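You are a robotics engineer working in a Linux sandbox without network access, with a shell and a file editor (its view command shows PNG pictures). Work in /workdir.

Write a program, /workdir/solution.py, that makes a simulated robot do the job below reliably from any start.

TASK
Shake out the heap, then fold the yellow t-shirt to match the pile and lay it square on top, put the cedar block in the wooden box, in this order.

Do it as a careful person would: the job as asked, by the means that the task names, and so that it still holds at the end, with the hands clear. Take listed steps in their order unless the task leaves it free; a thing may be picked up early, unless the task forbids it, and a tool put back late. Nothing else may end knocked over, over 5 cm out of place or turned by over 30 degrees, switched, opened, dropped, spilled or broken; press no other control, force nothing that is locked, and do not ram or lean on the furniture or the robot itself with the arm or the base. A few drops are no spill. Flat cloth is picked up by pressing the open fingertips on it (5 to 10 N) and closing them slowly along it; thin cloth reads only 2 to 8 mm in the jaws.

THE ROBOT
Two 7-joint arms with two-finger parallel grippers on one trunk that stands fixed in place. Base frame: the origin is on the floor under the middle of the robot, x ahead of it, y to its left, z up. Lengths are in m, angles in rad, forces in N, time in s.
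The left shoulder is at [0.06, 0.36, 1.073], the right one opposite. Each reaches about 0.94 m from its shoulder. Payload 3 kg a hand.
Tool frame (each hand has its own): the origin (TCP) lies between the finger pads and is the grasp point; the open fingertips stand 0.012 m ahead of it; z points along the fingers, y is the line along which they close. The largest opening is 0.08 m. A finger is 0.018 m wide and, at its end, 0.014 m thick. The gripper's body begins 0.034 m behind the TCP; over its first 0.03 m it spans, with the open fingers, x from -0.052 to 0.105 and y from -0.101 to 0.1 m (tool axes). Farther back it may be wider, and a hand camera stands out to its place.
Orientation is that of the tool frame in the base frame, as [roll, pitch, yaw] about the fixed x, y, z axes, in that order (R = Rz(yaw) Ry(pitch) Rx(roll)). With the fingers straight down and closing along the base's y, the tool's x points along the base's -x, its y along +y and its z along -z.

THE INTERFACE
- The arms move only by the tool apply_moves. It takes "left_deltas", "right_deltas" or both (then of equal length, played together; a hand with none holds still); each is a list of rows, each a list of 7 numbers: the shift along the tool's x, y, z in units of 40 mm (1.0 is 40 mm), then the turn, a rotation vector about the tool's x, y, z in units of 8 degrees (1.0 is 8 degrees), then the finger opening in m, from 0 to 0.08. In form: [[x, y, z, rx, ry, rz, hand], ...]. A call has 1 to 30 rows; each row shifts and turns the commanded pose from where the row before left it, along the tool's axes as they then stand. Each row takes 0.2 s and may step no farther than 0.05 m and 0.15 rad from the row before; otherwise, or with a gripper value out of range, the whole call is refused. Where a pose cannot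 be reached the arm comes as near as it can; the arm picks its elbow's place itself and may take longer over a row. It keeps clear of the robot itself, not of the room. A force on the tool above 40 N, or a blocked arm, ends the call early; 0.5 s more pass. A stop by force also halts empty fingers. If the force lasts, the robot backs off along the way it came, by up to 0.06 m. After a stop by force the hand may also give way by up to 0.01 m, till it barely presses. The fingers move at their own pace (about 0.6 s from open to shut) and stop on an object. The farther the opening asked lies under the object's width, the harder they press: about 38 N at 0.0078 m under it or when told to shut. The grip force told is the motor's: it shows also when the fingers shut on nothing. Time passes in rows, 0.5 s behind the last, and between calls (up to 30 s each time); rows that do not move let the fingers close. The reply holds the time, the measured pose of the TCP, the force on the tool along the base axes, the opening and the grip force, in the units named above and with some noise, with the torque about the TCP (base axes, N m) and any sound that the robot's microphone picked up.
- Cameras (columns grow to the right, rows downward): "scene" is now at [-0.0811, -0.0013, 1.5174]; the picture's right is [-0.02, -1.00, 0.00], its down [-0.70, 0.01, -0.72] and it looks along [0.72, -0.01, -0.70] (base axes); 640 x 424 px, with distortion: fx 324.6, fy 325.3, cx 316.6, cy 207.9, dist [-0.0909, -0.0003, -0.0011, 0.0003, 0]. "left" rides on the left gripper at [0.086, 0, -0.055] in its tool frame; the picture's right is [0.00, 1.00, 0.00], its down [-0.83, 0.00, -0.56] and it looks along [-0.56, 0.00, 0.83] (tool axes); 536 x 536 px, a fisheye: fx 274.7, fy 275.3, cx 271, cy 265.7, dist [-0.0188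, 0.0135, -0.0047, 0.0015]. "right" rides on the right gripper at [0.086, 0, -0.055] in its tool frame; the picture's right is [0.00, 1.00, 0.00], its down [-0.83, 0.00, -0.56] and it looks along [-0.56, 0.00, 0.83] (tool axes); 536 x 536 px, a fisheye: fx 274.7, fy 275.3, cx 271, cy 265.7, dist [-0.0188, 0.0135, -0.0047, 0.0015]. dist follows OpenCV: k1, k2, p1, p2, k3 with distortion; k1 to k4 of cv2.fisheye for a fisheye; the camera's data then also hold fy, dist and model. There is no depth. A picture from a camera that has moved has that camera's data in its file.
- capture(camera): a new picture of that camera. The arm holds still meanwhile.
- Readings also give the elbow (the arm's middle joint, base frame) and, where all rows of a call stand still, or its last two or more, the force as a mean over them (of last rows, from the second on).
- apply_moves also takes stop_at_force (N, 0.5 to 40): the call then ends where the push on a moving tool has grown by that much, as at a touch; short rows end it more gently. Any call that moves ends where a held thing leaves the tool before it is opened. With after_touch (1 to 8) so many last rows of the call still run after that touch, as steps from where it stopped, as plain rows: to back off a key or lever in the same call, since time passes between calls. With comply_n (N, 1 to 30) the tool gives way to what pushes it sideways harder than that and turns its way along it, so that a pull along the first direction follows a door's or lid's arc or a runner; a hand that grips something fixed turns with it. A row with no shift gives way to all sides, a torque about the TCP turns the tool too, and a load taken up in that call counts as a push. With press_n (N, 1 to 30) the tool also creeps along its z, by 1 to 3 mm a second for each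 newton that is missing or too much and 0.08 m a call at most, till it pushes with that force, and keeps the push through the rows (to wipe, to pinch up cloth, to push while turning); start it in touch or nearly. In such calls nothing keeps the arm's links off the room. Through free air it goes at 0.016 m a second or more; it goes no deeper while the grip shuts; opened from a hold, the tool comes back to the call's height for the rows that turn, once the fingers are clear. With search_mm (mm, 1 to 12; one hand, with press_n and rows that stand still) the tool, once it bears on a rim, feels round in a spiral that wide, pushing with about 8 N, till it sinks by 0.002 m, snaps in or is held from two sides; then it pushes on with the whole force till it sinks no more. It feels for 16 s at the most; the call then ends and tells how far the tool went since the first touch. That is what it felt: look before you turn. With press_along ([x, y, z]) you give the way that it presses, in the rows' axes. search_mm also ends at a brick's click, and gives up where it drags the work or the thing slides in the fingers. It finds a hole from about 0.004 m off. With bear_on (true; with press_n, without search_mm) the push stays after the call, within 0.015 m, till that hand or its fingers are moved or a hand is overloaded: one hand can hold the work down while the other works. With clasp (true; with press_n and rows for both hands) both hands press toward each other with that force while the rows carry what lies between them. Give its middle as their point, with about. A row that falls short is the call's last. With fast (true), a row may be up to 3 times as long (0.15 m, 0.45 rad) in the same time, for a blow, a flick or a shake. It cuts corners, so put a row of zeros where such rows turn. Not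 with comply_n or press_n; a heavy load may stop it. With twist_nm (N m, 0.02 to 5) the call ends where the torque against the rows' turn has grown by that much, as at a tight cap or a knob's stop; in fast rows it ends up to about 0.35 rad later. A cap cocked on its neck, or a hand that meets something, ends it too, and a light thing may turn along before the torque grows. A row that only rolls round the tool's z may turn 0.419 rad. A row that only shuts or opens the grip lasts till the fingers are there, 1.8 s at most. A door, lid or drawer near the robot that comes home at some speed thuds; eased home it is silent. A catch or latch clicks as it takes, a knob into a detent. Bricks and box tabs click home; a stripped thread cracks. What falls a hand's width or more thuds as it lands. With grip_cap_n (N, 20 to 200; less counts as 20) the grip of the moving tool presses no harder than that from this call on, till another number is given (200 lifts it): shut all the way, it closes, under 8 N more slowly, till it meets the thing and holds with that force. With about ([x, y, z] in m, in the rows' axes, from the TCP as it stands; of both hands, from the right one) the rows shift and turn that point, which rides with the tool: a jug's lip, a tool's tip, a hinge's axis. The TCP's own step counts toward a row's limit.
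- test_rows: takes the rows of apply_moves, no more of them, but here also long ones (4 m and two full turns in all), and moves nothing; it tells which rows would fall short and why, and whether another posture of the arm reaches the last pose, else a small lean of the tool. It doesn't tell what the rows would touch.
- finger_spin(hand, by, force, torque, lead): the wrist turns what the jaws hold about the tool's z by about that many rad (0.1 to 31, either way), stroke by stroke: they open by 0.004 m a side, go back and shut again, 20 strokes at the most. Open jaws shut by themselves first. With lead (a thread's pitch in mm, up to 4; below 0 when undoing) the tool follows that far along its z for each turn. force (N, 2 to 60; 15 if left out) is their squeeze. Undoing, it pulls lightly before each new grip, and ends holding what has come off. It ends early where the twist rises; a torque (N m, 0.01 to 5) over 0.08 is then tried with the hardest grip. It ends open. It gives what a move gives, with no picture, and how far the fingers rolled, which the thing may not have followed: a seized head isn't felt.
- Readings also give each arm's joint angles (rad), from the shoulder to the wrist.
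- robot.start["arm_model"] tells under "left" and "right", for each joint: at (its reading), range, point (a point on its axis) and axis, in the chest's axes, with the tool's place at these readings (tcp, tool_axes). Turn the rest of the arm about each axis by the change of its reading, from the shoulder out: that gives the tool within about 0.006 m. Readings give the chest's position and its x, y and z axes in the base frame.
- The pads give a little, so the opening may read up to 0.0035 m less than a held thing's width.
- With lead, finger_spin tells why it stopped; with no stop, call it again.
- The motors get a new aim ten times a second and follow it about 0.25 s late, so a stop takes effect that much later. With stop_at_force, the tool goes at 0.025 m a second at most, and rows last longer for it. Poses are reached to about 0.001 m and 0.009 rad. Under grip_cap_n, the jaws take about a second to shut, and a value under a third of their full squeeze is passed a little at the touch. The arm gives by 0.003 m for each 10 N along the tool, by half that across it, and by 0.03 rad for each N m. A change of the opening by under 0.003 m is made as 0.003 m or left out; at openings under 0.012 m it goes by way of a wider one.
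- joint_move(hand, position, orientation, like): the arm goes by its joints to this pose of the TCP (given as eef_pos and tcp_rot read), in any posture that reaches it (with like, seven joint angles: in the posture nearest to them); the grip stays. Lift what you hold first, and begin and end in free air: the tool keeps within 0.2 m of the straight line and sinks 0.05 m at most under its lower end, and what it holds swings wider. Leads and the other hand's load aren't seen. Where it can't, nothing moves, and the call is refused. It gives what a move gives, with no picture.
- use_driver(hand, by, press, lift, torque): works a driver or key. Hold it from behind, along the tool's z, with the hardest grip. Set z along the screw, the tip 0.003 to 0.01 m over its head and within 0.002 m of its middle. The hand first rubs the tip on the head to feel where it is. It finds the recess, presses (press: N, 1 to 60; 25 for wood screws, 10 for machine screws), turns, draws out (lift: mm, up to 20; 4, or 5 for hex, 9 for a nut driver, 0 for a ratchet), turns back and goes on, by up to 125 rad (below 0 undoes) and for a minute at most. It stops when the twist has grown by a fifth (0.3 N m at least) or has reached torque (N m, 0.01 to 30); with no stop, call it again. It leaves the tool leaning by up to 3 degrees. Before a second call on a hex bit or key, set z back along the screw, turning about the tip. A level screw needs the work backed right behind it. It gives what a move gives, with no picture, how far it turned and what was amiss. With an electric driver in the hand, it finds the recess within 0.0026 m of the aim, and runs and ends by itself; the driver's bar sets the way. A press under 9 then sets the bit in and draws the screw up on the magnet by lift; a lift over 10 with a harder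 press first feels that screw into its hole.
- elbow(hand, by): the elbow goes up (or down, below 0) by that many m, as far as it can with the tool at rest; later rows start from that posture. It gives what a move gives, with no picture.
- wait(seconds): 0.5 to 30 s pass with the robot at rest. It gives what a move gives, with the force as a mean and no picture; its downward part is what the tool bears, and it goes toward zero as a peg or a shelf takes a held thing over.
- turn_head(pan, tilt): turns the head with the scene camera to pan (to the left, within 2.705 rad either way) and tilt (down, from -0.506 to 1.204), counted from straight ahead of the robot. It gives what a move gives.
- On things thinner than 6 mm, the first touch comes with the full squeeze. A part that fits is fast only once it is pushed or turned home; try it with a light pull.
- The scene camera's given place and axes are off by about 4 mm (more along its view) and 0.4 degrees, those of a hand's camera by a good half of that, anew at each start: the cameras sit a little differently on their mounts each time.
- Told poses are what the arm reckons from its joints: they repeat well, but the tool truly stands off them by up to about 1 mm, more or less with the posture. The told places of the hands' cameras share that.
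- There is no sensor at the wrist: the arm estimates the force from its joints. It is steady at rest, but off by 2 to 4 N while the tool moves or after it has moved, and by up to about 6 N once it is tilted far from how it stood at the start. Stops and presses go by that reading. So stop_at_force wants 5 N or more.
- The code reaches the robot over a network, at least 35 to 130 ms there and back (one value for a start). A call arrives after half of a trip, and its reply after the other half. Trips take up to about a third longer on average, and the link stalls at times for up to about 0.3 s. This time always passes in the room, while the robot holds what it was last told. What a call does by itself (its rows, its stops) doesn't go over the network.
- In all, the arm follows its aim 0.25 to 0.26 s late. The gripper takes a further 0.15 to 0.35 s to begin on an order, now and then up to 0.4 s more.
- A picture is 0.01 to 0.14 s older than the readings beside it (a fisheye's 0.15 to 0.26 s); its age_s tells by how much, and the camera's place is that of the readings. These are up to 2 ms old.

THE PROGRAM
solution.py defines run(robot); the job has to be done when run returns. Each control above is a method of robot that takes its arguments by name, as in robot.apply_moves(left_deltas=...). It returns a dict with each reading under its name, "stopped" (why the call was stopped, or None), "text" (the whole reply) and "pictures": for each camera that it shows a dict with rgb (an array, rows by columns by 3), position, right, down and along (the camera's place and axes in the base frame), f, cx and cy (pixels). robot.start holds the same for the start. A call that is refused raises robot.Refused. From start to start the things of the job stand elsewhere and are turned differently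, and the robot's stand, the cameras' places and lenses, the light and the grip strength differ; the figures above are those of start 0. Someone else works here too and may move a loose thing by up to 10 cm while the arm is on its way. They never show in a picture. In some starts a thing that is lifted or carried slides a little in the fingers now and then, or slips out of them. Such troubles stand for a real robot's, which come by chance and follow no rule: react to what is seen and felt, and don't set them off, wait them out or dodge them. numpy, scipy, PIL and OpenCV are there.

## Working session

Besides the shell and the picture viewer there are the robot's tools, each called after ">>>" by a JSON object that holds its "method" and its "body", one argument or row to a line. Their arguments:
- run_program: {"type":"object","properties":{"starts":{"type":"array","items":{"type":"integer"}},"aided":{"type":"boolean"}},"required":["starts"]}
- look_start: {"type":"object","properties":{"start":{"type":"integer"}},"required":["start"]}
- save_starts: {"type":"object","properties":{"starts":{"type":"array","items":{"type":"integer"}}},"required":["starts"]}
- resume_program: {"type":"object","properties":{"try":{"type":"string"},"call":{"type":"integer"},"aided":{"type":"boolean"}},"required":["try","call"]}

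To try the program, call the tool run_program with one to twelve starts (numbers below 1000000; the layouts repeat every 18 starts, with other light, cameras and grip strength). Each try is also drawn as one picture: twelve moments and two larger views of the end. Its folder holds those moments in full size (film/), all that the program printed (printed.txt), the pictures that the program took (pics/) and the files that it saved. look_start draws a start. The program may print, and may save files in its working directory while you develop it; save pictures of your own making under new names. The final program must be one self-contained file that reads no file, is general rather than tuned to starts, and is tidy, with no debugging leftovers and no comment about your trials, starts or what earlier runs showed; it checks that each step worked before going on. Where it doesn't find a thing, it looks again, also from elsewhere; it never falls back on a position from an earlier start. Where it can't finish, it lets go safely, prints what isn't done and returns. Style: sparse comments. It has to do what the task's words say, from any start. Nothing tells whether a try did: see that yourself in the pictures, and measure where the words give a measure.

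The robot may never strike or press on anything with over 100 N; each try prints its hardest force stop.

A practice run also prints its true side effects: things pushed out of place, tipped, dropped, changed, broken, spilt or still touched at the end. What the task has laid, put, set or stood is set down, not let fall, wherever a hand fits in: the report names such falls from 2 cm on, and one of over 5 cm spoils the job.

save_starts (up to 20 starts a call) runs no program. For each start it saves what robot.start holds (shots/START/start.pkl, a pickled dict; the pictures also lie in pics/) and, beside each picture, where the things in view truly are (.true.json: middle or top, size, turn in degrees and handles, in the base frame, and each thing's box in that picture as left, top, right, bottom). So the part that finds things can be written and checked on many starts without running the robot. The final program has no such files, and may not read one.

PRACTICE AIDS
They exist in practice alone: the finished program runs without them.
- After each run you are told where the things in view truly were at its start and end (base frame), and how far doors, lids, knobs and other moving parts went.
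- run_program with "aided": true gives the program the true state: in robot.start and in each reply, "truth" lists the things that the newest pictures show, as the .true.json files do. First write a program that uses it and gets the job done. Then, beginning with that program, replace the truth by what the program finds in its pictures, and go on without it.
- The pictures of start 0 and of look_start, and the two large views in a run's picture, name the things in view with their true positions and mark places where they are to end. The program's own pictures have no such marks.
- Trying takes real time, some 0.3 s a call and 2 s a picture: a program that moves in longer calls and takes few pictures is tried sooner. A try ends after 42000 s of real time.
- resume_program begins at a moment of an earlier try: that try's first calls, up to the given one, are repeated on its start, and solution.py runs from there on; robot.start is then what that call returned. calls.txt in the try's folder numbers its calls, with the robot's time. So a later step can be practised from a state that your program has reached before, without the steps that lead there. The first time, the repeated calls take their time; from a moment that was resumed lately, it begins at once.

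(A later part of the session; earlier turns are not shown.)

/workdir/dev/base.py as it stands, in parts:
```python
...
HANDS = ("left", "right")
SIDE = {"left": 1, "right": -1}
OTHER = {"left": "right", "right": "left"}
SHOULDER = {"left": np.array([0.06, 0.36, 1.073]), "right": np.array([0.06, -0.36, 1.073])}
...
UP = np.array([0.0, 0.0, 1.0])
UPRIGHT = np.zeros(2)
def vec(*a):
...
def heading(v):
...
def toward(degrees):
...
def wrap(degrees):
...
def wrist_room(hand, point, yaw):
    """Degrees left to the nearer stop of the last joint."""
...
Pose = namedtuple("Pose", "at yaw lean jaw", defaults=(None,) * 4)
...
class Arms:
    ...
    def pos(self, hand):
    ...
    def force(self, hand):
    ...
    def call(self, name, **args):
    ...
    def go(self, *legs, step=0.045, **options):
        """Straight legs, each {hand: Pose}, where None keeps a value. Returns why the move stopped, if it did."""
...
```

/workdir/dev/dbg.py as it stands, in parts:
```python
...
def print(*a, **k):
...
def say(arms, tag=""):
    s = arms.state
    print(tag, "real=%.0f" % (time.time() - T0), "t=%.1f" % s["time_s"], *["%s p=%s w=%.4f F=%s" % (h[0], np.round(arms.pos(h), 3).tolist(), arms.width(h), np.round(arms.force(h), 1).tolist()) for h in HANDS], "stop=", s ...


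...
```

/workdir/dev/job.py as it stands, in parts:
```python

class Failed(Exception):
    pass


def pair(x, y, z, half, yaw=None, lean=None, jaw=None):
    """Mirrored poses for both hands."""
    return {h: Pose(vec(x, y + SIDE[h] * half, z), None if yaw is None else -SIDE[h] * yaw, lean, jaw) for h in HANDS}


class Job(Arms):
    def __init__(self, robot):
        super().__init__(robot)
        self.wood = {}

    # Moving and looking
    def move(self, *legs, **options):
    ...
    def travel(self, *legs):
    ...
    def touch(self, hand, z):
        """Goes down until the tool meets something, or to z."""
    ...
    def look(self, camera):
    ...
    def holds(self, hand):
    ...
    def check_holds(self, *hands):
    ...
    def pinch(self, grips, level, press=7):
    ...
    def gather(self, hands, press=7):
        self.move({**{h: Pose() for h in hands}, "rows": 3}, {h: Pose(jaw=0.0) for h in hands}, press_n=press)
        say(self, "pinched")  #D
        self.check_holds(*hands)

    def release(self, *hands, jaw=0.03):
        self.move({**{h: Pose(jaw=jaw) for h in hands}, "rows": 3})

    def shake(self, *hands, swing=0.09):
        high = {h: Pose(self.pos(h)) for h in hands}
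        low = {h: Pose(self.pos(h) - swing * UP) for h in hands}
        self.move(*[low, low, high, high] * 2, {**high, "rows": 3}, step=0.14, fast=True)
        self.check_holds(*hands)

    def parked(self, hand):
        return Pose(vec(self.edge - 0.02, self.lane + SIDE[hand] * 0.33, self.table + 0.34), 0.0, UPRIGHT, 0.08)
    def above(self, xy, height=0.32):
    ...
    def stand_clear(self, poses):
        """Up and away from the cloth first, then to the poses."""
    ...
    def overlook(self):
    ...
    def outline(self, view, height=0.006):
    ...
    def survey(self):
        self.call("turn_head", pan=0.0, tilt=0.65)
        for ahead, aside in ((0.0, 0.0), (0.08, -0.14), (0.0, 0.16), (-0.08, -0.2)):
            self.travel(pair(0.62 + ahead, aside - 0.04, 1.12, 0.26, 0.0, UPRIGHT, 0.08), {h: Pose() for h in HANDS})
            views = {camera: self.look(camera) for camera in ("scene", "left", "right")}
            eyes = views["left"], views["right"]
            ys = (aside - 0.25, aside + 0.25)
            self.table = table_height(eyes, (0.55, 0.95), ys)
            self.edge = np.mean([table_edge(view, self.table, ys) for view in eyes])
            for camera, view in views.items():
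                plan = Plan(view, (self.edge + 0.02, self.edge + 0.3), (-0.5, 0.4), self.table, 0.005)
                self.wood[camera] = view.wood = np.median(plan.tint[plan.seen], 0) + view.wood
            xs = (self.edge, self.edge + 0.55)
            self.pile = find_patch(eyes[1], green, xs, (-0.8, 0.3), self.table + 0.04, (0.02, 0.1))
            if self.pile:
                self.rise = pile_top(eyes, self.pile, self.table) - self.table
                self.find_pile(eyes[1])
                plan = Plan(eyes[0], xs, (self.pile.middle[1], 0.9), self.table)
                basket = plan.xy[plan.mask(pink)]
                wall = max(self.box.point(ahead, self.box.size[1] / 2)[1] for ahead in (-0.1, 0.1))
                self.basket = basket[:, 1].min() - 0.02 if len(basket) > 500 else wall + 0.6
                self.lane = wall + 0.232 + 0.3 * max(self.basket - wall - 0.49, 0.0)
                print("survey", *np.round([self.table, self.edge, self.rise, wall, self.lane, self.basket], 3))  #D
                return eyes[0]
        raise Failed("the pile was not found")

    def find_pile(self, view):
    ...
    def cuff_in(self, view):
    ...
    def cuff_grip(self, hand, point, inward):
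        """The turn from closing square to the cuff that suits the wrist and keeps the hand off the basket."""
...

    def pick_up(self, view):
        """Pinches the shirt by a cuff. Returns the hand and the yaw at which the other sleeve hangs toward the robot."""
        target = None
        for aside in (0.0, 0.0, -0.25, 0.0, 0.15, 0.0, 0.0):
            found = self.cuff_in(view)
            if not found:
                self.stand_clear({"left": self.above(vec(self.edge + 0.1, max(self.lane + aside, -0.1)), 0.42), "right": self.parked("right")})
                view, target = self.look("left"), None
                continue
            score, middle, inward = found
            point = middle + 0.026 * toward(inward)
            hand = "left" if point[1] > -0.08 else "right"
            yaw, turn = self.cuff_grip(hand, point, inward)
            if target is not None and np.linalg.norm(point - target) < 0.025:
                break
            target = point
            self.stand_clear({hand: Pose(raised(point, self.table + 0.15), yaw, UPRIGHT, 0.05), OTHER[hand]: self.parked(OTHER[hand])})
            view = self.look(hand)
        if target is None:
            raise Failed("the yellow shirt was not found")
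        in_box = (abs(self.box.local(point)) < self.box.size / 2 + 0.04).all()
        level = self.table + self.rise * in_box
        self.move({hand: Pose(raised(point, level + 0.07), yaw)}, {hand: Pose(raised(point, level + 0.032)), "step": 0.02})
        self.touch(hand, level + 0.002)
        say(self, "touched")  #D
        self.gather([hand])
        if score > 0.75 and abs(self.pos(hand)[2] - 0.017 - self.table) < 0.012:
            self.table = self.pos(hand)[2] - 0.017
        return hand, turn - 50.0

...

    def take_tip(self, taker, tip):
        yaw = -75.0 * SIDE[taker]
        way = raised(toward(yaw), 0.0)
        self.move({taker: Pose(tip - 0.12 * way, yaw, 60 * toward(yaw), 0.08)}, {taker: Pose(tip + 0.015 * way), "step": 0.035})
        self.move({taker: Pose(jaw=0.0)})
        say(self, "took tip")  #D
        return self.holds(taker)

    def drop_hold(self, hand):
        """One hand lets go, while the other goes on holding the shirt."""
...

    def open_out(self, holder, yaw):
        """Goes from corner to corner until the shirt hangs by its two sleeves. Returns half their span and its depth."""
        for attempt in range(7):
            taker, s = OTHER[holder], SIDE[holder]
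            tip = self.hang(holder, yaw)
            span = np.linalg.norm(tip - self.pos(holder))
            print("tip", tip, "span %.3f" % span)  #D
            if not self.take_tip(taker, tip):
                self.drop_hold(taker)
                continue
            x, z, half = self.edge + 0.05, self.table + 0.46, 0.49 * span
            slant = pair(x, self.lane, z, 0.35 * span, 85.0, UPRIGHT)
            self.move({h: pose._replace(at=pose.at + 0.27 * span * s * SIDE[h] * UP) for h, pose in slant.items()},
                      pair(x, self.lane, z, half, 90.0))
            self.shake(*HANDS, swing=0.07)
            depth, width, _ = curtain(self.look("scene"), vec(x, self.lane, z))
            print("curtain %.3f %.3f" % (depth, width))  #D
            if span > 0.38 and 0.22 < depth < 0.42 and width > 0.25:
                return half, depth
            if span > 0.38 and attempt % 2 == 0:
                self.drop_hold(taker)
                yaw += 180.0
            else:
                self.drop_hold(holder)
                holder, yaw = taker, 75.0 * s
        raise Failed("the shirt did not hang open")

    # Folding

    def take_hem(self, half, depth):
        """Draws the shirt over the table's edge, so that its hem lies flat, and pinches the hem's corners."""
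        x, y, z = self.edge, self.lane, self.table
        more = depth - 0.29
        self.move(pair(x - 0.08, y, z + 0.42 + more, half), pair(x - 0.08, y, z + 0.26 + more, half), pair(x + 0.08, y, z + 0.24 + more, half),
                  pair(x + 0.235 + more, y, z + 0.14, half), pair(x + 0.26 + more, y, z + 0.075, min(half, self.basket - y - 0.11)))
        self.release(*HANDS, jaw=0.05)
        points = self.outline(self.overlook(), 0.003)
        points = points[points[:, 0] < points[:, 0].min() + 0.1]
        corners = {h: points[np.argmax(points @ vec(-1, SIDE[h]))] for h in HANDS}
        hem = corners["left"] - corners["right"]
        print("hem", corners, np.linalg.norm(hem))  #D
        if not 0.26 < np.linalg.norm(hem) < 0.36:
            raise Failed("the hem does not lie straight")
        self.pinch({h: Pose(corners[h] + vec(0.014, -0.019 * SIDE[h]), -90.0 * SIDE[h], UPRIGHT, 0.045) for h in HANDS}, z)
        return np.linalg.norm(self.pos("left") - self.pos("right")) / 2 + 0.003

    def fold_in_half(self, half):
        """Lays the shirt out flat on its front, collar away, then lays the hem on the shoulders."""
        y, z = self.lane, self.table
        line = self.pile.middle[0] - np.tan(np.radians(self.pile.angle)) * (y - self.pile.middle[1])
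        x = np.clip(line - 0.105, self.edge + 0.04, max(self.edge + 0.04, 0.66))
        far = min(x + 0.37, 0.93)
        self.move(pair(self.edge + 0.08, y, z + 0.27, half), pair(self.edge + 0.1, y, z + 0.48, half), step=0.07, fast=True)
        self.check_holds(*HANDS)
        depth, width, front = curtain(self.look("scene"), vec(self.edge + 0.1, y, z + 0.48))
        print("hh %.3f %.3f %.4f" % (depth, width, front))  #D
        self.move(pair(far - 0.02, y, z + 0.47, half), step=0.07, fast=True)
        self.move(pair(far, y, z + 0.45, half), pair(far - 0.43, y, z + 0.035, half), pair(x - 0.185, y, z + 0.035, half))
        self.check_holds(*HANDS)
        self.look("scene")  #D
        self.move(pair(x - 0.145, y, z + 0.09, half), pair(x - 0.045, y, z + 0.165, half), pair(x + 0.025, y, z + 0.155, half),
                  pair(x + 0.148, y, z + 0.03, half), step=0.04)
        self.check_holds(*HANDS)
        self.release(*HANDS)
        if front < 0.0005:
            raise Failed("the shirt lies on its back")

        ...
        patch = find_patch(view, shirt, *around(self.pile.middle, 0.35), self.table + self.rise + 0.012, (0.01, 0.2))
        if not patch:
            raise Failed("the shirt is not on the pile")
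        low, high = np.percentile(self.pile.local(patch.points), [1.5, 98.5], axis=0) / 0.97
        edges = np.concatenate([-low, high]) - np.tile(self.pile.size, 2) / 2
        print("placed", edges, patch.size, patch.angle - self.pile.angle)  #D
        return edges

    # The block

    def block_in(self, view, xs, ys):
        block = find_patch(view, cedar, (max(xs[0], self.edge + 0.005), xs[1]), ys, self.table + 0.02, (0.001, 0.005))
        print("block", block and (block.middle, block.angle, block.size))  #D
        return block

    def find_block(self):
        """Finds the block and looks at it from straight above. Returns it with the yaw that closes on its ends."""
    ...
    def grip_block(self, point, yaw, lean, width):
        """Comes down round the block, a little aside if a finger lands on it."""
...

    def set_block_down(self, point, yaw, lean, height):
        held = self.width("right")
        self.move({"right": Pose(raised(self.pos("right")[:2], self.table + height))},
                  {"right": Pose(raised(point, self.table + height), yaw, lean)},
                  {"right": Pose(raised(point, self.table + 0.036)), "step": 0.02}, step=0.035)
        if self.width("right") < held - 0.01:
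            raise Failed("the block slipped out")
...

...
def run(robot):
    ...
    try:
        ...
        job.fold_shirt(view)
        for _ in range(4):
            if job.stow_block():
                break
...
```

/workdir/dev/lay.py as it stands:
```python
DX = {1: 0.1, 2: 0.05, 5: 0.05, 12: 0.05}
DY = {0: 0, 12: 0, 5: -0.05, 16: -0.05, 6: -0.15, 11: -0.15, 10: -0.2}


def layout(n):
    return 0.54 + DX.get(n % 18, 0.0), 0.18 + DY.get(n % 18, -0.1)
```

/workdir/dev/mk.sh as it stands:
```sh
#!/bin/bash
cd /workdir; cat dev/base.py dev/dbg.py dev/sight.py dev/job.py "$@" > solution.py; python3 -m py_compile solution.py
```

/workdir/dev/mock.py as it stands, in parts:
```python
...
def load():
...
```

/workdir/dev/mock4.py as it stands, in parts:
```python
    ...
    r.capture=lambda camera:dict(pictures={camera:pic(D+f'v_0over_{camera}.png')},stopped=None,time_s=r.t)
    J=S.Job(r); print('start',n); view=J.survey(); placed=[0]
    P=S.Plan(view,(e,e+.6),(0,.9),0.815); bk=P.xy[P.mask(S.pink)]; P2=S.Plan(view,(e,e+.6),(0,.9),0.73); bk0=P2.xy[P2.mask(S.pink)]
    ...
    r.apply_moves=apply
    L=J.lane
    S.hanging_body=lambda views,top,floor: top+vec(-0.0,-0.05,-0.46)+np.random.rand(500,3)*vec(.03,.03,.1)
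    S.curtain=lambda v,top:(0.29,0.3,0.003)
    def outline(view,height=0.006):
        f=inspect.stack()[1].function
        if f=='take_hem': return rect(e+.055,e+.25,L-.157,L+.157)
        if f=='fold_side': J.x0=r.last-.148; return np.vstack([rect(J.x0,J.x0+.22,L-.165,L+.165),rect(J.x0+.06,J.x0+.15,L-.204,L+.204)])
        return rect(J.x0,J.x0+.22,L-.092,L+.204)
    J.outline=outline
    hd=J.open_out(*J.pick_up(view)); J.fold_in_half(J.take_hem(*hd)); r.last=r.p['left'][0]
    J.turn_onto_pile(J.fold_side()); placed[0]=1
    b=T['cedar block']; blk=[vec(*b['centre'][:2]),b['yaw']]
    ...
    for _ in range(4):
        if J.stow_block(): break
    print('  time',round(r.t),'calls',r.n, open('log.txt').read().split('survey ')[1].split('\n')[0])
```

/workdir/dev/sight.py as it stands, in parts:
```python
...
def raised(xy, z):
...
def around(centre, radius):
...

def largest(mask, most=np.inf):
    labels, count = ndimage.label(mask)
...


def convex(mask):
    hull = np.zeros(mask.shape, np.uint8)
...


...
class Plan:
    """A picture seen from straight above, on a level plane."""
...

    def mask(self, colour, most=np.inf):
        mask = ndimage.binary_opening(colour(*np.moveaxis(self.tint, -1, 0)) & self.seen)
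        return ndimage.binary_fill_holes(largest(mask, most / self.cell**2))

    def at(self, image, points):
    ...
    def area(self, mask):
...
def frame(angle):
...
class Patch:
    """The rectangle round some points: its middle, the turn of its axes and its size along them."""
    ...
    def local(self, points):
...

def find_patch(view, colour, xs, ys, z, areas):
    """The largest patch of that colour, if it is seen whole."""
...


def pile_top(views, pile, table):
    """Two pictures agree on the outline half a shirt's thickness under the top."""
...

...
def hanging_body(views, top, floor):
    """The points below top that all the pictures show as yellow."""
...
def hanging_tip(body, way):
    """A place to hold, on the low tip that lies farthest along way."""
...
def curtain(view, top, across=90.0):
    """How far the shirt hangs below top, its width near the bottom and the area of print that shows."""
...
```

View /workdir/pics/a.png

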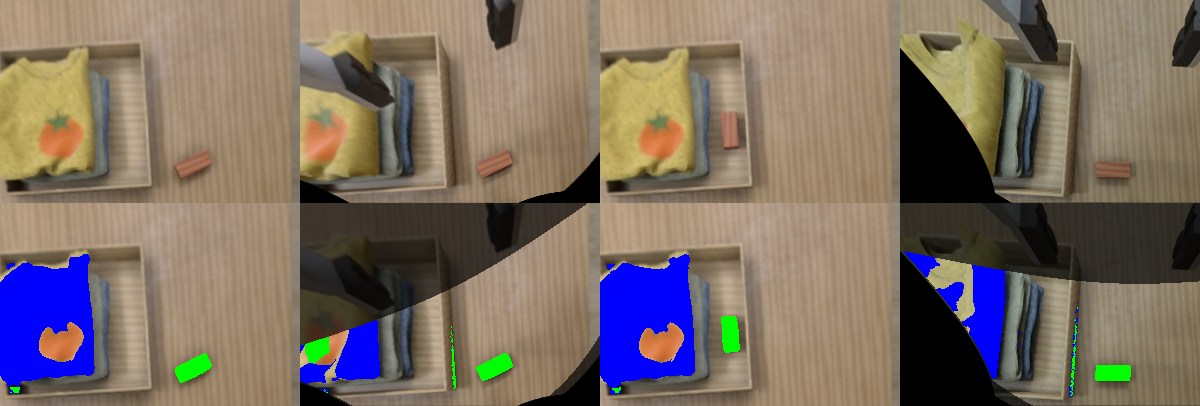

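```bash
cd /workdir; python3 - <<'E'
s=open('dev/sight.py').read()
a=s.index('def largest'); b=s.index('def convex')
s=s[:a]+'''def parts(mask):
    """The connected parts of a mask, largest first."""
    labels, _ = ndimage.label(mask)
    for k in np.argsort(-np.bincount(labels.ravel(), minlength=2)[1:]):
        yield labels == k + 1


def largest(mask):
    return next(parts(mask))


'''+s[b:]
s=s.replace('''    def mask(self, colour, most=np.inf):
        mask = ndimage.binary_opening(colour(*np.moveaxis(self.tint, -1, 0)) & self.seen)
        return ndimage.binary_fill_holes(largest(mask, most / self.cell**2))
''','''    def masks(self, colour):
        mask = ndimage.binary_opening(colour(*np.moveaxis(self.tint, -1, 0)) & self.seen)
        return map(ndimage.binary_fill_holes, parts(mask))

    def mask(self, colour):
        return next(self.masks(colour))
''')
a=s.index('def find_patch'); b=s.index('def pile_top')
s=s[:a]+'''def find_patch(view, colour, xs, ys, z, areas, oblong=1.0):
    """The largest patch of that colour that is seen whole and has the right size and shape."""
    plan = Plan(view, xs, ys, z)
    for mask in plan.masks(colour):
        if plan.area(mask) < areas[0]:
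            break
        if plan.area(mask) < areas[1] and plan.seen[ndimage.binary_dilation(mask)].all():
            patch = Patch(plan.xy[mask])
            if patch.size.max() >= oblong * patch.size.min():
                return patch
    return None


'''+s[b:]
open('dev/sight.py','w').write(s)

s=open('dev/job.py').read()
def cut(a,b,new):
    global s
    i=s.index(a); j=s.index(b,i) if b else len(s)
    s=s[:i]+new+s[j:]
def rep(a,b):
    global s
    assert s.count(a)==1,a
    s=s.replace(a,b)
rep('''class Failed(Exception):
    pass
''','''class Failed(Exception):
    pass


class Missed(Failed):
    """A pinch that caught nothing."""


class Backward(Failed):
    """The shirt came to lie the wrong way up."""
''')
rep('''        say(self, "pinched")  #D
        self.check_holds(*hands)
''','''        say(self, "pinched")  #D
        if not all(map(self.holds, hands)):
            raise Missed("the pinch caught no cloth")

    def persist(self, step):
        """Repeats a step, with its looking, while its pinch misses."""
        for _ in range(2):
            try:
                return step()
            except Missed:
                self.release(*HANDS, jaw=0.05)
        return step()
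''')
cut('    def pick_up(','    def take_tip(','''    def pinch_cuff(self, hand, point, yaw):
        in_box = (abs(self.box.local(point)) < self.box.size / 2 + 0.04).all()
        level = self.table + self.rise * in_box
        self.move({hand: Pose(raised(point, level + 0.07), yaw)}, {hand: Pose(raised(point, level + 0.032)), "step": 0.02})
        self.touch(hand, level + 0.002)
        say(self, "touched")  #D
        self.gather([hand])

    def pick_up(self, divide):
        """Pinches the shirt by a cuff, with the left hand if that lies left of divide.

        Returns the hand and the yaw at which the other sleeve will hang toward the robot."""
        view, target = self.view, None
        self.view = None
        for aside in (0.0, 0.0, -0.25, 0.0, 0.15, 0.0, 0.0):
            found = view and self.cuff_in(view)
            if not found:
                self.stand_clear({"left": self.above(vec(self.edge + 0.1, max(self.lane + aside, -0.1)), 0.42), "right": self.parked("right")})
                view, target = self.look("left"), None
                continue
            score, middle, inward = found
            point = middle + 0.026 * toward(inward)
            if target is not None and np.linalg.norm(point - target) < 0.025:
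                yaw, turn = self.cuff_grip(hand, point, inward)
                self.pinch_cuff(hand, point, yaw)
                if score > 0.75 and abs(self.pos(hand)[2] - 0.017 - self.table) < 0.012:
                    self.table = self.pos(hand)[2] - 0.017
                return hand, turn - 60.0 * SIDE[hand]
            hand, target = "left" if point[1] > divide else "right", point
            yaw, _ = self.cuff_grip(hand, point, inward)
            self.stand_clear({hand: Pose(raised(point, self.table + 0.15), yaw, UPRIGHT, 0.05), OTHER[hand]: self.parked(OTHER[hand])})
            view = self.look(hand)
        raise Failed("no cuff of the yellow shirt was found")

    def change_hands(self, hand):
        """Lays the held cuff on the table, where the other hand pinches it."""
        self.lay_down()
        point, other = self.pos(hand)[:2], OTHER[hand]
        self.stand_clear({hand: self.parked(hand)})
        self.travel({other: Pose(raised(point, self.table + 0.15), -90.0 * SIDE[other], UPRIGHT, 0.06)})
        self.pinch_cuff(other, point, None)
        return other, -90.0 * SIDE[other]

    def hang(self, holder, yaw, shake):
        """Holds the shirt up. Returns where the other hand can take its low tip, and whether the print shows."""
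        taker, s = OTHER[holder], SIDE[holder]
        top = vec(self.edge + 0.08, self.lane + 0.02 * s, self.table + 0.6)
        yaw = max((wrap(yaw) + k for k in (-360, 0, 360)), key=lambda option: wrist_room(holder, top, option))
        yaw += s * max(-wrist_room(holder, top, yaw) + 8, 0.0) * np.sign(-45 - s * (yaw - heading(top - SHOULDER[holder])))
        watch = Pose(top + vec(-0.07, -0.27 * s, -0.27), 75.0 * s, 60 * toward(75.0 * s), 0.08)
        if shake:
            self.travel({holder: Pose(raised(self.pos(holder)[:2], max(self.pos(holder)[2], self.table + 0.3)))},
                        {holder: Pose(top, yaw, UPRIGHT), taker: watch})
            self.shake(holder)
        else:
            self.move({holder: Pose(top, yaw)})
        self.call("wait", seconds=0.5)
        views = self.look("scene"), self.look(taker)
        body = hanging_body(views, self.pos(holder), self.table + 0.04)
        if len(body) < 100:
            raise Failed("the shirt is not seen hanging")
        front = curtain(views[0], top)[2] + curtain(views[1], top, 0.0)[2]
        print("hang yaw %.0f print %.4f" % (yaw, front))  #D
        return hanging_tip(body, toward(-150.0 * s)), front > 0.0016

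''')
rep('''        self.move({taker: Pose(tip - 0.12 * way, yaw, 60 * toward(yaw), 0.08)}, {taker: Pose(tip + 0.015 * way), "step": 0.035})''',
'''        tip = tip - vec(0.006, 0.0, 0.0)
        self.move({taker: Pose(tip - 0.12 * way, yaw, 60 * toward(yaw), 0.064)}, {taker: Pose(tip + 0.015 * way), "step": 0.035})''')
cut('    def open_out(','    # Folding','''    def stretch_out(self, holder, span):
        """Spreads the shirt between the hands and shakes it. Returns its depth if it hangs by both sleeves."""
        x, z = self.edge + 0.05, self.table + 0.46
        slant = pair(x, self.lane, z, 0.35 * span, 85.0, UPRIGHT)
        self.move({h: pose._replace(at=pose.at + 0.27 * span * SIDE[holder] * SIDE[h] * UP) for h, pose in slant.items()},
                  pair(x, self.lane, z, 0.49 * span, 90.0))
        self.shake(*HANDS, swing=0.07)
        depth, width, front = curtain(self.look("scene"), vec(x, self.lane, z))
        print("curtain %.3f %.3f %.4f" % (depth, width, front))  #D
        return depth if 0.24 < depth < 0.38 and width > 0.283 else None

    def open_out(self, holder, yaw):
        """Takes the low tip with the free hand until that is the other sleeve. Returns half the span and the depth."""
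        tries = 0
        for _ in range(8):
            taker = OTHER[holder]
            tip, facing = self.hang(holder, yaw, True)
            if not facing:
                yaw += 95.0 * SIDE[holder]
                tip, _ = self.hang(holder, yaw, False)
            span = np.linalg.norm(tip - self.pos(holder))
            print("tip", tip, "span %.3f" % span)  #D
            if not self.take_tip(taker, tip):
                self.drop_hold(taker)
                continue
            depth = self.stretch_out(holder, span)
            if depth:
                return 0.49 * span, depth
            tries += 1
            if tries < 4 and 0.385 < span < 0.46:
                self.drop_hold(taker)
            else:
                self.drop_hold(holder)
                holder, yaw, tries = taker, -75.0 * SIDE[taker], 0
        raise Failed("the shirt did not hang open")

''')
cut('    def take_hem(','    def fold_in_half(','''    def lay_hem(self, half, depth):
        """Draws the shirt over the table's edge, so that its hem lies flat."""
        x, y, z = self.edge, self.lane, self.table
        more = depth - 0.285
        self.move(pair(x - 0.08, y, z + 0.42 + more, half), pair(x - 0.08, y, z + 0.26 + more, half), pair(x + 0.08, y, z + 0.24 + more, half),
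                  pair(x + 0.235 + more, y, z + 0.14, half), pair(x + 0.265 + more, y, z + 0.075, min(half, self.basket - y - 0.11)))
        self.release(*HANDS, jaw=0.05)

    def pinch_hem(self):
        points = self.outline(self.overlook(), 0.003)
        points = points[points[:, 0] < points[:, 0].min() + 0.1]
        corners = {h: points[np.argmax(points @ vec(-1, SIDE[h]))] for h in HANDS}
        hem = corners["left"] - corners["right"]
        print("hem", corners, np.linalg.norm(hem))  #D
        if not 0.275 < np.linalg.norm(hem) < 0.35:
            raise Failed("the hem does not lie straight")
        axes = frame(heading(hem) - 90)
        self.pinch({h: Pose(corners[h] + vec(0.014, -0.019 * SIDE[h]) @ axes, -90.0 * SIDE[h], UPRIGHT, 0.045) for h in HANDS}, self.table)

''')
rep('''    def fold_in_half(self, half):''','''    def fold_in_half(self):''')
rep('''        y, z = self.lane, self.table
        line =''','''        y, z = self.lane, self.table
        half = np.linalg.norm(self.pos("left") - self.pos("right")) / 2 + 0.003
        line =''')
cut('''        self.release(*HANDS)
        if front''','    # The block','''        self.release(*HANDS, jaw=0.035)
        self.move({h: Pose(self.pos(h) + vec(0.012, 0.0, 0.015)) for h in HANDS},
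                  {h: Pose(self.pos(h) + vec(0.02, 0.006 * SIDE[h], 0.06)) for h in HANDS}, step=0.025)
        if front < 0.0005:
            raise Backward("the shirt lies on its back")

    def body(self):
        """The shirt folded in half: its outline, the x of its near edge and the y of its left side."""
        points = self.outline(self.overlook())
        near, far = np.percentile(points[:, 0], [0.5, 99.5])
        right, left = np.percentile(points[points[:, 0] < near + 0.035, 1], [1, 99])
        print("body near %.3f len %.3f width %.3f left %.3f out %.3f %.3f" % (near, far - near, left - right, left, points[:, 1].min() - left, points[:, 1].max() - left))  #D
        if not (0.19 < far - near < 0.255 and 0.19 < left - right < 0.36):
            raise Failed("the shirt did not fold cleanly")
        return points, near, right, left

    def fold_side(self, x, side, middle):
        """Turns the right side over like a page."""
        self.travel({"left": self.parked("left"), "right": Pose(vec(x, side, self.table + 0.2), 0.0)})
        self.pinch({"right": Pose(vec(x, side + 0.005), 0.0, 8 * toward(90), 0.05)}, self.table + 0.003, 8)
        start, end = self.pos("right")[1], middle - 0.012
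        arc = ((0.055, 0.045, 0), (0.22, 0.072, 10), (0.46, 0.08, 20), (0.74, 0.068, 30), (1.0, 0.045, 33))
        self.move(*[{"right": Pose(vec(x, start + k * (end - start), self.table + z), lean=lean * toward(-90))} for k, z, lean in arc], step=0.033)
        self.check_holds("right")
        self.release("right")
        self.move({"right": Pose(self.pos("right") + vec(0.0, 0.02, 0.035))})

    def pinch_fold(self):
        """Folds the right side in and pinches the middle of that fold. Returns its distance from the near edge."""
        points, near, right, left = self.body()
        for _ in range(2):
            if left - right > 0.28:
                self.fold_side(near + 0.09, right, left - 0.161)
                points, near, right, left = self.body()
        if left - right > 0.28:
            raise Failed("the side did not fold")
        if not self.find_pile(self.look("right")):
            raise Failed("the pile is not in view")
        x = near + 0.108
        fold = np.percentile(points[abs(points[:, 0] - x) < 0.03, 1], 1)
        print("fold %.3f" % (left - 0.161 - fold))  #D
        self.travel({"left": self.parked("left"), "right": Pose(vec(x, fold - 0.03, self.table + 0.2))})
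        self.pinch({"right": Pose(vec(x, fold + 0.012), 0.0, 14 * toward(90), 0.048)}, self.table + 0.006, 9)
        return x - near

    def turn_onto_pile(self, along):
        """Draws the shirt across the pile by its folded side and turns it back over its trailing side."""
        pile, top, start = self.pile, self.table + self.rise, self.pos("right")
        ahead = along - pile.size[0] / 2 + 0.004

        def over(left, height, lean):
            return {"right": Pose(raised(pile.point(ahead, left), top + height), pile.angle, lean * pile.axes[1])}

        self.move({"right": Pose(start + 0.05 * UP)}, over(pile.local(start[:2])[1] - 0.06, 0.07, 14), over(0.0, 0.1, 14), over(-0.2, 0.12, 14))
        self.check_holds("right")
        self.move(over(-0.163, 0.148, 8), over(-0.108, 0.16, 0), over(-0.033, 0.14, -10), over(0.027, 0.095, -22), over(0.072, 0.035, -38), step=0.035)
        self.check_holds("right")
        self.release("right", jaw=0.035)
        self.move({"right": Pose(self.pos("right") + raised(0.04 * pile.axes[1], 0.04))})

    def on_pile(self):
        """The shirt's rectangle, and how far its near, right, far and left edges stand out from those of the pile."""
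        self.stand_clear({"right": self.above(self.pile.middle + vec(-0.02, 0.0), 0.36)})
        patch = find_patch(self.look("right"), shirt, *around(self.pile.middle, 0.35), self.table + self.rise + 0.012, (0.01, 0.2))
        if not patch:
            raise Failed("the shirt is not on the pile")
        low, high = np.percentile(self.pile.local(patch.points), [1.5, 98.5], axis=0) / 0.97
        edges = np.concatenate([-low, high]) - np.tile(self.pile.size, 2) / 2 - vec(0.0, 0.003, 0.008, 0.003)
        print("placed", edges, patch.size, patch.angle - self.pile.angle)  #D
        return patch, edges

    def square_up(self):
        """Slides the shirt under two fingertips until it lies square on the pile."""
        top = self.table + self.rise
        patch, edges = self.on_pile()
        for _ in range(2):
            shift, turn = (edges[:2] - edges[2:]) / 2, self.pile.angle - patch.angle
            if (abs(shift).max() < 0.011 and abs(turn) < 7) or abs(edges[:2] + edges[2:]).max() > 0.035:
                break
            self.move({"right": Pose(raised(patch.middle, top + 0.08), patch.angle, UPRIGHT, 0.08)}, step=0.07, fast=True)
            self.move({"right": Pose(raised(patch.middle, top + 0.04))}, step=0.02)
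            self.touch("right", top + 0.01)
            say(self, "pressed")  #D
            self.move({"right": Pose(self.pos("right") + raised(shift @ self.pile.axes, 0.0), self.pile.angle)}, step=0.01)
            self.move({"right": Pose(self.pos("right") + 0.05 * UP)}, step=0.025)
            patch, edges = self.on_pile()
        if abs(edges).max() > 0.025 or abs(edges[:2] + edges[2:]).max() > 0.035:
            raise Failed("the shirt does not match the pile")

    def lay_down(self):
        """Lays whatever cloth is held on the free part of the table and opens the fingers."""
        held = [h for h in HANDS if self.holds(h)]
        free = [h for h in HANDS if h not in held]
        if free:
            self.go({**{h: Pose(jaw=0.06) for h in free}, "rows": 3})
            self.go({h: Pose(self.pos(h) + 0.06 * UP) for h in free}, {h: self.parked(h) for h in free})
        if held:
            half = 0.135 * (len(held) == 2)
            yaw = None if len(held) == 1 else 90.0
            legs = [pair(self.edge + x, self.lane, self.table + z, half, yaw, UPRIGHT) for x, z in ((0.1, 0.5), (0.26, 0.36), (0.07, 0.035))]
            self.go({h: Pose(self.pos(h) + 0.06 * UP) for h in held}, *[{h: leg[h] for h in held} for leg in legs])
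            self.go({**{h: Pose(jaw=0.05) for h in held}, "rows": 3})

    def fold_shirt(self):
        """Begins again from the shirt as it lies whenever a step fails."""
        divide, backward = -0.08, False
        for attempt in range(4):
            try:
                hand, yaw = self.persist(lambda: self.pick_up(divide))
                if backward:
                    backward = False
                    hand, yaw = self.change_hands(hand)
                self.lay_hem(*self.open_out(hand, yaw))
                self.persist(self.pinch_hem)
                self.fold_in_half()
                self.turn_onto_pile(self.persist(self.pinch_fold))
                return self.square_up()
            except (Failed, self.robot.Refused) as error:
                print("Folding:", error)
                backward, divide = isinstance(error, Backward), self.lane
                self.lay_down()
        raise Failed("the yellow t-shirt is not folded on the pile")

''')
rep('''ys, self.table + 0.02, (0.001, 0.005))''','''ys, self.table + 0.02, (0.001, 0.005), 1.4)''')
cut('    def set_block_down(',None,'''    def set_block_down(self, point, yaw, lean, lift):
        held, height = self.width("right"), self.pos("right")[2] + lift
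        self.move({"right": Pose(raised(self.pos("right")[:2], height))}, {"right": Pose(raised(point, height), yaw, lean)},
                  {"right": Pose(raised(point, self.table + 0.036)), "step": 0.02}, step=0.035)
        if self.width("right") < held - 0.01:
            raise Failed("the block slipped out")

    def let_block_go(self):
        if self.aim["right"].jaw == 0.0 and self.width("right") > 0.015:
            self.touch("right", self.table + 0.012)
            say(self, "block down")  #D
        self.go({"right": Pose(jaw=0.08), "rows": 3})
        self.go({"right": Pose(self.pos("right") + 0.08 * UP)}, step=0.03)

    def move_block(self, block, yaw):
        """Takes the block to the strip beside the pile, held by its ends, so that the hand stays off the shirts.

        One that lies too near the box for that is first set farther off."""
        box = self.box
        fingers = block.middle + np.array([(x, y) for x in (-0.012, 0.012) for y in (-0.068, 0.068)]) @ frame(yaw)
        if (abs(box.local(fingers)) < box.size / 2 + 0.006).all(1).any():
            across = min((yaw - 90, yaw + 90), key=lambda option: toward(option) @ (block.middle - box.middle))
            self.grip_block(block.middle, across, UPRIGHT, block.size.min() - 0.003)
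            self.set_block_down(box.point(-0.05, -box.size[1] / 2 - 0.095), 90.0, UPRIGHT, 0.016)
        else:
            self.grip_block(block.middle, yaw, 10 * toward(yaw), block.size.max())
            self.set_block_down(box.point(-0.02, -box.size[1] / 2 + 0.028), box.angle + 90, 10 * box.axes[1], 0.05)

    def stow_block(self):
        for _ in range(7):
            block, yaw = self.find_block()
            if self.in_box(block):
                return
            try:
                self.move_block(block, yaw)
            except (Failed, self.robot.Refused) as error:
                print("Moving the block:", error)
            self.let_block_go()
        raise Failed("the cedar block is not in the box")


def run(robot):
    job = Job(robot)
    steps = {"finding the things": job.survey, "folding the yellow t-shirt onto the pile": job.fold_shirt,
             "putting the cedar block in the box": job.stow_block}
    for done, step in enumerate(steps.values()):
        try:
            step()
        except (Failed, robot.Refused) as error:
            print("Stopped: %s. Not done: %s." % (error, "; ".join(list(steps)[done:])))
            break
    job.go({h: Pose(raised(job.pos(h)[:2], max(job.pos(h)[2], 1.05)), jaw=0.08) for h in HANDS})
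    say(job, "end")  #D
''')
rep("        self.wood = {}\n","        self.wood, self.view = {}, None\n")
rep("                return eyes[0]\n","                self.view = eyes[0]\n                return\n")
open('dev/job.py','w').write(s)
s=open('dev/dbg.py').read()
s=s.replace('''"%s p=%s w=%.4f F=%s" % (h[0], np.round(arms.pos(h), 3).tolist(), arms.width(h), np.round(arms.force(h), 1).tolist())''','''"%s p=%s w=%.4f F=%s e=%.2f" % (h[0], np.round(arms.pos(h), 3).tolist(), arms.width(h), np.round(arms.force(h), 1).tolist(), s[h + "_elbow"][2])''')
open('dev/dbg.py','w').write(s)
E
dev/mk.sh; cat dev/mock.py; python3 -c "
import pickle;d=pickle.load(open('shots/0/start.pkl','rb'));print(list(d))"
```

```text
"""Kinematic stand-in: checks rows, reach and joint limits. usage: mock.py start..."""
import sys, os, pickle, json, numpy as np, importlib.util, builtins
sys.path.insert(0, '/workdir/dev')
from scipy.spatial.transform import Rotation as Rot
from ik import ik, fk, M
H = ("left", "right")
def seg(p, q, r, s):
    t = np.linspace(0, 1, 8)[:, None]
    return np.linalg.norm((p + (q - p) * t)[:, None] - (r + (s - r) * t)[None], axis=2).min()
class Robot:
    class Refused(Exception): pass
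    def __init__(s, n, script):
        s.start = pickle.load(open(f'/workdir/shots/{n%18}/start.pkl', 'rb'))
        s.things = json.load(open(f'/workdir/shots/{n%18}/pics/000_scene.true.json'))['things']
        s.start['truth'] = s.things
        s.p = {h: np.array(s.start[h + '_eef_pos']) for h in H}
        s.R = {h: Rot.from_euler('xyz', s.start[h + '_tcp_rot']).as_matrix() for h in H}
        s.q = {h: np.array(M[h]['at']) for h in H}; s.w = {h: .08 for h in H}; s.t = 0; s.script = script; s.n = 0
    def reply(s):
        d = dict(time_s=s.t, stopped=None, text='', pictures={})
        for h in H:
            d.update({h + '_eef_pos': s.p[h].tolist(), h + '_tcp_rot': Rot.from_matrix(s.R[h]).as_euler('xyz').tolist(), h + '_gripper_width': max(s.w[h], .004), h + '_wrist_force': [0, 0, 0]})
        return d
    def apply_moves(s, left_deltas=None, right_deltas=None, fast=False, **o):
        rows = {h: r for h, r in zip(H, (left_deltas, right_deltas)) if r}
        n = len(next(iter(rows.values()))); assert 1 <= n <= 30; s.n += 1
        k = 3 if fast else 1; worst = {}; near = 9
        for i in range(n):
            for h, r in rows.items():
                r = np.array(r[i]); assert np.linalg.norm(r[:3]) * .04 <= .05 * k and np.radians(np.linalg.norm(r[3:6]) * 8) <= .15 * k and 0 <= r[6] <= .08
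                s.p[h] = s.p[h] + s.R[h] @ r[:3] * .04; s.R[h] = s.R[h] @ Rot.from_rotvec(np.radians(r[3:6] * 8)).as_matrix(); s.w[h] = r[6]
                if i % 3 == 2 or i == n - 1:
                    s.q[h], e, a = ik(h, s.p[h], s.R[h], s.q[h])
                    if e > .002 or a > .02: worst[h] = (round(e, 3), round(a, 2), s.p[h].round(3), s.q[h].round(2))
            if i % 3 == 2 or i == n - 1:
                c = {}
                for h in H:
                    P, A, pts = fk(h, s.q[h], True); b = P - .075 * A[:, 2]
                    c[h] = [(pts[3], pts[5], .06), (pts[5], P - .23 * A[:, 2], .055), (P - .23 * A[:, 2], b, .045), (b - .075 * A[:, 1], b + .075 * A[:, 1], .035), (b, b + .085 * A[:, 0], .025)]
                near = min(near, min(seg(a[0], a[1], b[0], b[1]) - a[2] - b[2] for a in c['left'] for b in c['right']))
        s.t += .2 * n + .5
        if worst or near < .03: builtins.print('  call', s.n, 'line', [f.lineno for f in __import__('traceback').extract_stack()[-5:-3]], worst, 'gap %.3f' % near)
        return s.reply()
    def capture(s, camera):
        return dict(pictures={camera: s.start['pictures'][camera]}, truth=s.script(s), stopped=None, time_s=s.t)
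    def wait(s, seconds): s.t += seconds; return s.reply()
    def turn_head(s, pan, tilt): return s.reply()
def load():
    spec = importlib.util.spec_from_file_location('solution', '/workdir/solution.py'); m = importlib.util.module_from_spec(spec); spec.loader.exec_module(m); return m
if __name__ == '__main__':
    S = load()
    for n in map(int, sys.argv[1:]):
        d = f'/tmp/mock/000_start{n}'; os.makedirs(d, exist_ok=True); os.chdir(d); open('log.txt', 'w').close()
        e, yc = S.layout(n); flips = []
        def script(r):
            import traceback
            tag = [f for f in __import__('inspect').stack() if f.function == 'shot'][0].frame.f_locals['tag']
            z = .732
            if tag.startswith('1hang'):
                P = max(r.p.values(), key=lambda p: p[2]); oc = [P + [.04, .02, -.45], P + [0, 0, -.3], P, P + [0, -.05, -.44]]; neck = P
            elif tag == '3hhlaid': oc = [[e + .3, yc - .19, z]] * 4; neck = [e + .04, yc - .03, z]
            elif tag[0] == '3': oc = [[e + .04, yc - .158, z], [e + .04, yc + .158, z], [0, 0, 0], [0, 0, 0]]; neck = [0, 0, 0]
            else:
                oc = [[e + .01, yc + .2, z], [e + .325, yc + .2, z], [0, 0, 0], [0, 0, 0]]; neck = [e + .168, yc - .2, z]
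                if tag == '6flipped' or S.ROUTES[n][0] in 'XY': oc[:2] = oc[1::-1]
            return [dict(name='yellow t-shirt', centre=[0, 0, 0], own_corners=np.array(oc).tolist(), neck=list(neck))]
        r = Robot(n, script); print('start', n, S.ROUTES[n]); S.run(r); print(' time', round(r.t), 'calls', r.n)
['stopped', 'text', 'time_s', 'left_eef_pos', 'left_tcp_rot', 'left_wrist_force', 'left_ft_torque', 'left_gripper_width', 'left_grip_force', 'left_joint angles', 'left_elbow', 'right_eef_pos', 'right_tcp_rot', 'right_wrist_force', 'right_ft_torque', 'right_gripper_width', 'right_grip_force', 'right_joint angles', 'right_elbow', 'chest position', 'chest axes', 'head pan, tilt', 'pictures', 'arm_model']
```

```bash
cd /workdir
sed -i 's/return hand, turn - 60.0 \* SIDE\[hand\]/return hand, turn - 90.0 + 30.0 * SIDE[hand]/' dev/job.py
python3 - <<'E'
s=open('/workdir/dev/mock.py').read()
s=s.replace("h + '_wrist_force': [0, 0, 0]}","h + '_wrist_force': [0, 0, 0], h + '_elbow': [0, 0, 1.3]}")
open('/workdir/dev/mock.py','w').write(s)
s=open('/workdir/dev/mock4.py').read()
s=s.replace("view=J.survey();","J.survey(); view=J.view;")
s=s.replace("S.curtain=lambda v,top:(0.29,0.3,0.003)","S.curtain=lambda v,top,a=0:(0.29,0.3,0.003 if n%2 or inspect.stack()[1].function!='hang' else 0)")
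s=s.replace("if f=='take_hem'","if f=='pinch_hem'")
s=s.replace("if f=='fold_side': J.x0=r.last-.148; return","if not flap: flap.append(1); J.x0=r.last-.168; return")
s=s.replace("    L=J.lane\n","    L=J.lane; flap=[]\n").replace("L-.092","L-.07")
s=s.replace("""    hd=J.open_out(*J.pick_up(view)); J.fold_in_half(J.take_hem(*hd)); r.last=r.p['left'][0]
    J.turn_onto_pile(J.fold_side()); placed[0]=1""","""    fc=J.cuff_in(view); J.cuff_in=lambda v:fc
    hy=J.pick_up(-.08)
    if os.environ.get('SWAP'): hy=J.change_hands(hy[0])
    J.lay_hem(*J.open_out(*hy)); J.pinch_hem(); J.fold_in_half(); r.last=r.p['left'][0]
    J.find_pile=lambda v:J.pile
    J.turn_onto_pile(J.pinch_fold()); placed[0]=1
    ed=[vec(0,0,0,0),vec(.012,-.012,-.012,.012)]; J.on_pile=lambda:(J.stand_clear({"right": J.above(J.pile.middle + vec(-0.02, 0.0), 0.36)}),J.pile,ed.pop())[1:]; t=J.touch; J.touch=lambda h,z:0; J.square_up(); J.touch=t""")
s=s.replace("""    for _ in range(4):
        if J.stow_block(): break""","    J.stow_block()").replace("hh<.05","hh<.03")
open('/workdir/dev/mock4.py','w').write(s)
E
dev/mk.sh; (python3 dev/mock4.py 0 1 2 3 5 6 2>&1 | cut -c1-220 > /tmp/m1 &  python3 dev/mock4.py 7 8 10 11 12 17 2>&1 | cut -c1-220 > /tmp/m2; wait); cat /tmp/m1 /tmp/m2
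```

```text
start 0
  HIT ['move', 'pinch', 'fold_side'] {('right', 'pile'): np.float64(-0.006)}
  HIT ['move', 'gather', 'pinch'] {('right', 'pile'): np.float64(-0.006)}
  block moved 0.05
  HIT ['touch', 'let_block_go', 'stow_block'] {('right', 'pile'): np.float64(-0.018), ('right', 'rim'): np.float64(0.0), ('right', 'table'): np.float64(-0.0)}
  HIT ['let_block_go', 'stow_block', '<module>'] {('right', 'pile'): np.float64(-0.013)}
  time 98 calls 58 0.727 0.54 0.049 -0.07 0.169 0.443
start 1
  HIT ['move', 'lay_hem', '<module>'] {('right', 'pile'): np.float64(-0.011), ('right', 'rim'): np.float64(0.001)}
  HIT ['move', 'release', 'lay_hem'] {('right', 'pile'): np.float64(-0.011), ('right', 'rim'): np.float64(0.001)}
  HIT ['move', 'pinch', 'fold_side'] {('right', 'pile'): np.float64(-0.006)}
  HIT ['move', 'gather', 'pinch'] {('right', 'pile'): np.float64(-0.006)}
  block moved 0.016
  block moved 0.05
  HIT ['touch', 'let_block_go', 'stow_block'] {('right', 'rim'): np.float64(0.0), ('right', 'table'): np.float64(-0.0)}
  time 106 calls 67 0.729 0.64 0.047 -0.174 0.067 0.347
start 2
  HIT ['move', 'pinch', 'fold_side'] {('right', 'pile'): np.float64(-0.006)}
  HIT ['move', 'gather', 'pinch'] {('right', 'pile'): np.float64(-0.006)}
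  block moved 0.05
  HIT ['touch', 'let_block_go', 'stow_block'] {('right', 'rim'): np.float64(0.0), ('right', 'table'): np.float64(-0.0)}
  time 98 calls 58 0.731 0.595 0.047 -0.173 0.062 0.328
start 3
  HIT ['move', 'pinch', 'fold_side'] {('right', 'rim'): np.float64(0.001)}
  HIT ['move', 'gather', 'pinch'] {('right', 'rim'): np.float64(0.001)}
  block moved 0.016
  block moved 0.05
  HIT ['touch', 'let_block_go', 'stow_block'] {('right', 'rim'): np.float64(0.0), ('right', 'table'): np.float64(-0.0)}
  time 106 calls 67 0.728 0.54 0.049 -0.16 0.084 0.37
start 5
  HIT ['move', 'pinch', 'fold_side'] {('right', 'pile'): np.float64(-0.006)}
  HIT ['move', 'gather', 'pinch'] {('right', 'pile'): np.float64(-0.006)}
  block moved 0.016
  block moved 0.05
  HIT ['touch', 'let_block_go', 'stow_block'] {('right', 'rim'): np.float64(0.0), ('right', 'table'): np.float64(-0.0)}
  time 107 calls 67 0.725 0.59 0.047 -0.124 0.121 0.407
start 6
  HIT ['move', 'pinch', 'fold_side'] {('right', 'pile'): np.float64(-0.006)}
  HIT ['move', 'gather', 'pinch'] {('right', 'pile'): np.float64(-0.006)}
  block moved 0.05
  HIT ['touch', 'let_block_go', 'stow_block'] {('right', 'rim'): np.float64(0.0), ('right', 'table'): np.float64(-0.0)}
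  time 98 calls 58 0.732 0.536 0.047 -0.217 0.02 0.29
start 7
  HIT ['move', 'pinch', 'fold_side'] {('right', 'pile'): np.float64(-0.006)}
  HIT ['move', 'gather', 'pinch'] {('right', 'pile'): np.float64(-0.006)}
  HIT ['move', 'square_up', '<module>'] {('right', 'pile'): np.float64(0.0)}
  HIT ['move', 'square_up', '<module>'] {('right', 'pile'): np.float64(0.0)}
  block moved 0.016
  block moved 0.05
  HIT ['touch', 'let_block_go', 'stow_block'] {('right', 'rim'): np.float64(0.0), ('right', 'table'): np.float64(-0.0)}
  time 107 calls 67 0.732 0.54 0.045 -0.163 0.069 0.324
start 8
  HIT ['move', 'fold_in_half', '<module>'] {('left', 'basket'): np.float64(-0.022)}
  HIT ['move', 'release', 'fold_in_half'] {('left', 'basket'): np.float64(-0.022)}
  HIT ['move', 'pinch', 'fold_side'] {('right', 'pile'): np.float64(-0.006)}
  HIT ['move', 'gather', 'pinch'] {('right', 'pile'): np.float64(-0.006)}
  HIT ['move', 'square_up', '<module>'] {('right', 'pile'): np.float64(0.0)}
  HIT ['move', 'square_up', '<module>'] {('right', 'pile'): np.float64(0.0)}
  block moved 0.05
  HIT ['touch', 'let_block_go', 'stow_block'] {('right', 'rim'): np.float64(0.0), ('right', 'table'): np.float64(-0.0)}
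  time 99 calls 58 0.734 0.54 0.045 -0.166 0.066 0.313
start 10
  HIT ['move', 'fold_in_half', '<module>'] {('left', 'basket'): np.float64(-0.021)}
  HIT ['move', 'release', 'fold_in_half'] {('left', 'basket'): np.float64(-0.021)}
  HIT ['move', 'fold_in_half', '<module>'] {('left', 'basket'): np.float64(-0.006)}
  HIT ['move', 'pinch', 'fold_side'] {('right', 'pile'): np.float64(-0.006)}
  HIT ['move', 'gather', 'pinch'] {('right', 'pile'): np.float64(-0.006)}
  HIT ['move', 'square_up', '<module>'] {('right', 'pile'): np.float64(0.0)}
  HIT ['move', 'square_up', '<module>'] {('right', 'pile'): np.float64(0.0)}
  block moved 0.05
  HIT ['touch', 'let_block_go', 'stow_block'] {('right', 'rim'): np.float64(0.0), ('right', 'table'): np.float64(-0.0)}
  time 98 calls 58 0.734 0.538 0.045 -0.261 -0.029 0.214
start 11
  HIT ['move', 'pinch', 'fold_side'] {('right', 'pile'): np.float64(-0.006)}
  HIT ['move', 'gather', 'pinch'] {('right', 'pile'): np.float64(-0.006)}
  HIT ['move', 'square_up', '<module>'] {('right', 'pile'): np.float64(0.0)}
  HIT ['move', 'square_up', '<module>'] {('right', 'pile'): np.float64(0.0)}
  block moved 0.016
  block moved 0.05
  HIT ['touch', 'let_block_go', 'stow_block'] {('right', 'rim'): np.float64(0.0), ('right', 'table'): np.float64(-0.0)}
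  time 106 calls 67 0.724 0.542 0.045 -0.228 0.01 0.28
start 12
  HIT ['move', 'lay_hem', '<module>'] {('right', 'pile'): np.float64(-0.02), ('right', 'rim'): np.float64(-0.005)}
  HIT ['move', 'release', 'lay_hem'] {('right', 'pile'): np.float64(-0.02), ('right', 'rim'): np.float64(-0.005)}
  HIT ['move', 'fold_in_half', '<module>'] {('right', 'rim'): np.float64(-0.003)}
  HIT ['move', 'release', 'fold_in_half'] {('right', 'rim'): np.float64(-0.003)}
  HIT ['move', 'pinch', 'fold_side'] {('right', 'pile'): np.float64(-0.006)}
  HIT ['move', 'gather', 'pinch'] {('right', 'pile'): np.float64(-0.006)}
  block moved 0.05
  HIT ['touch', 'let_block_go', 'stow_block'] {('right', 'rim'): np.float64(0.0), ('right', 'table'): np.float64(-0.0)}
  time 100 calls 58 0.733 0.592 0.047 -0.063 0.174 0.444
start 17
  HIT ['move', 'pinch', 'fold_side'] {('right', 'pile'): np.float64(-0.006)}
  HIT ['move', 'gather', 'pinch'] {('right', 'pile'): np.float64(-0.006)}
  block moved 0.05
  HIT ['touch', 'let_block_go', 'stow_block'] {('right', 'rim'): np.float64(0.0), ('right', 'table'): np.float64(-0.0)}
  time 94 calls 57 0.737 0.541 0.049 -0.169 0.069 0.341
```

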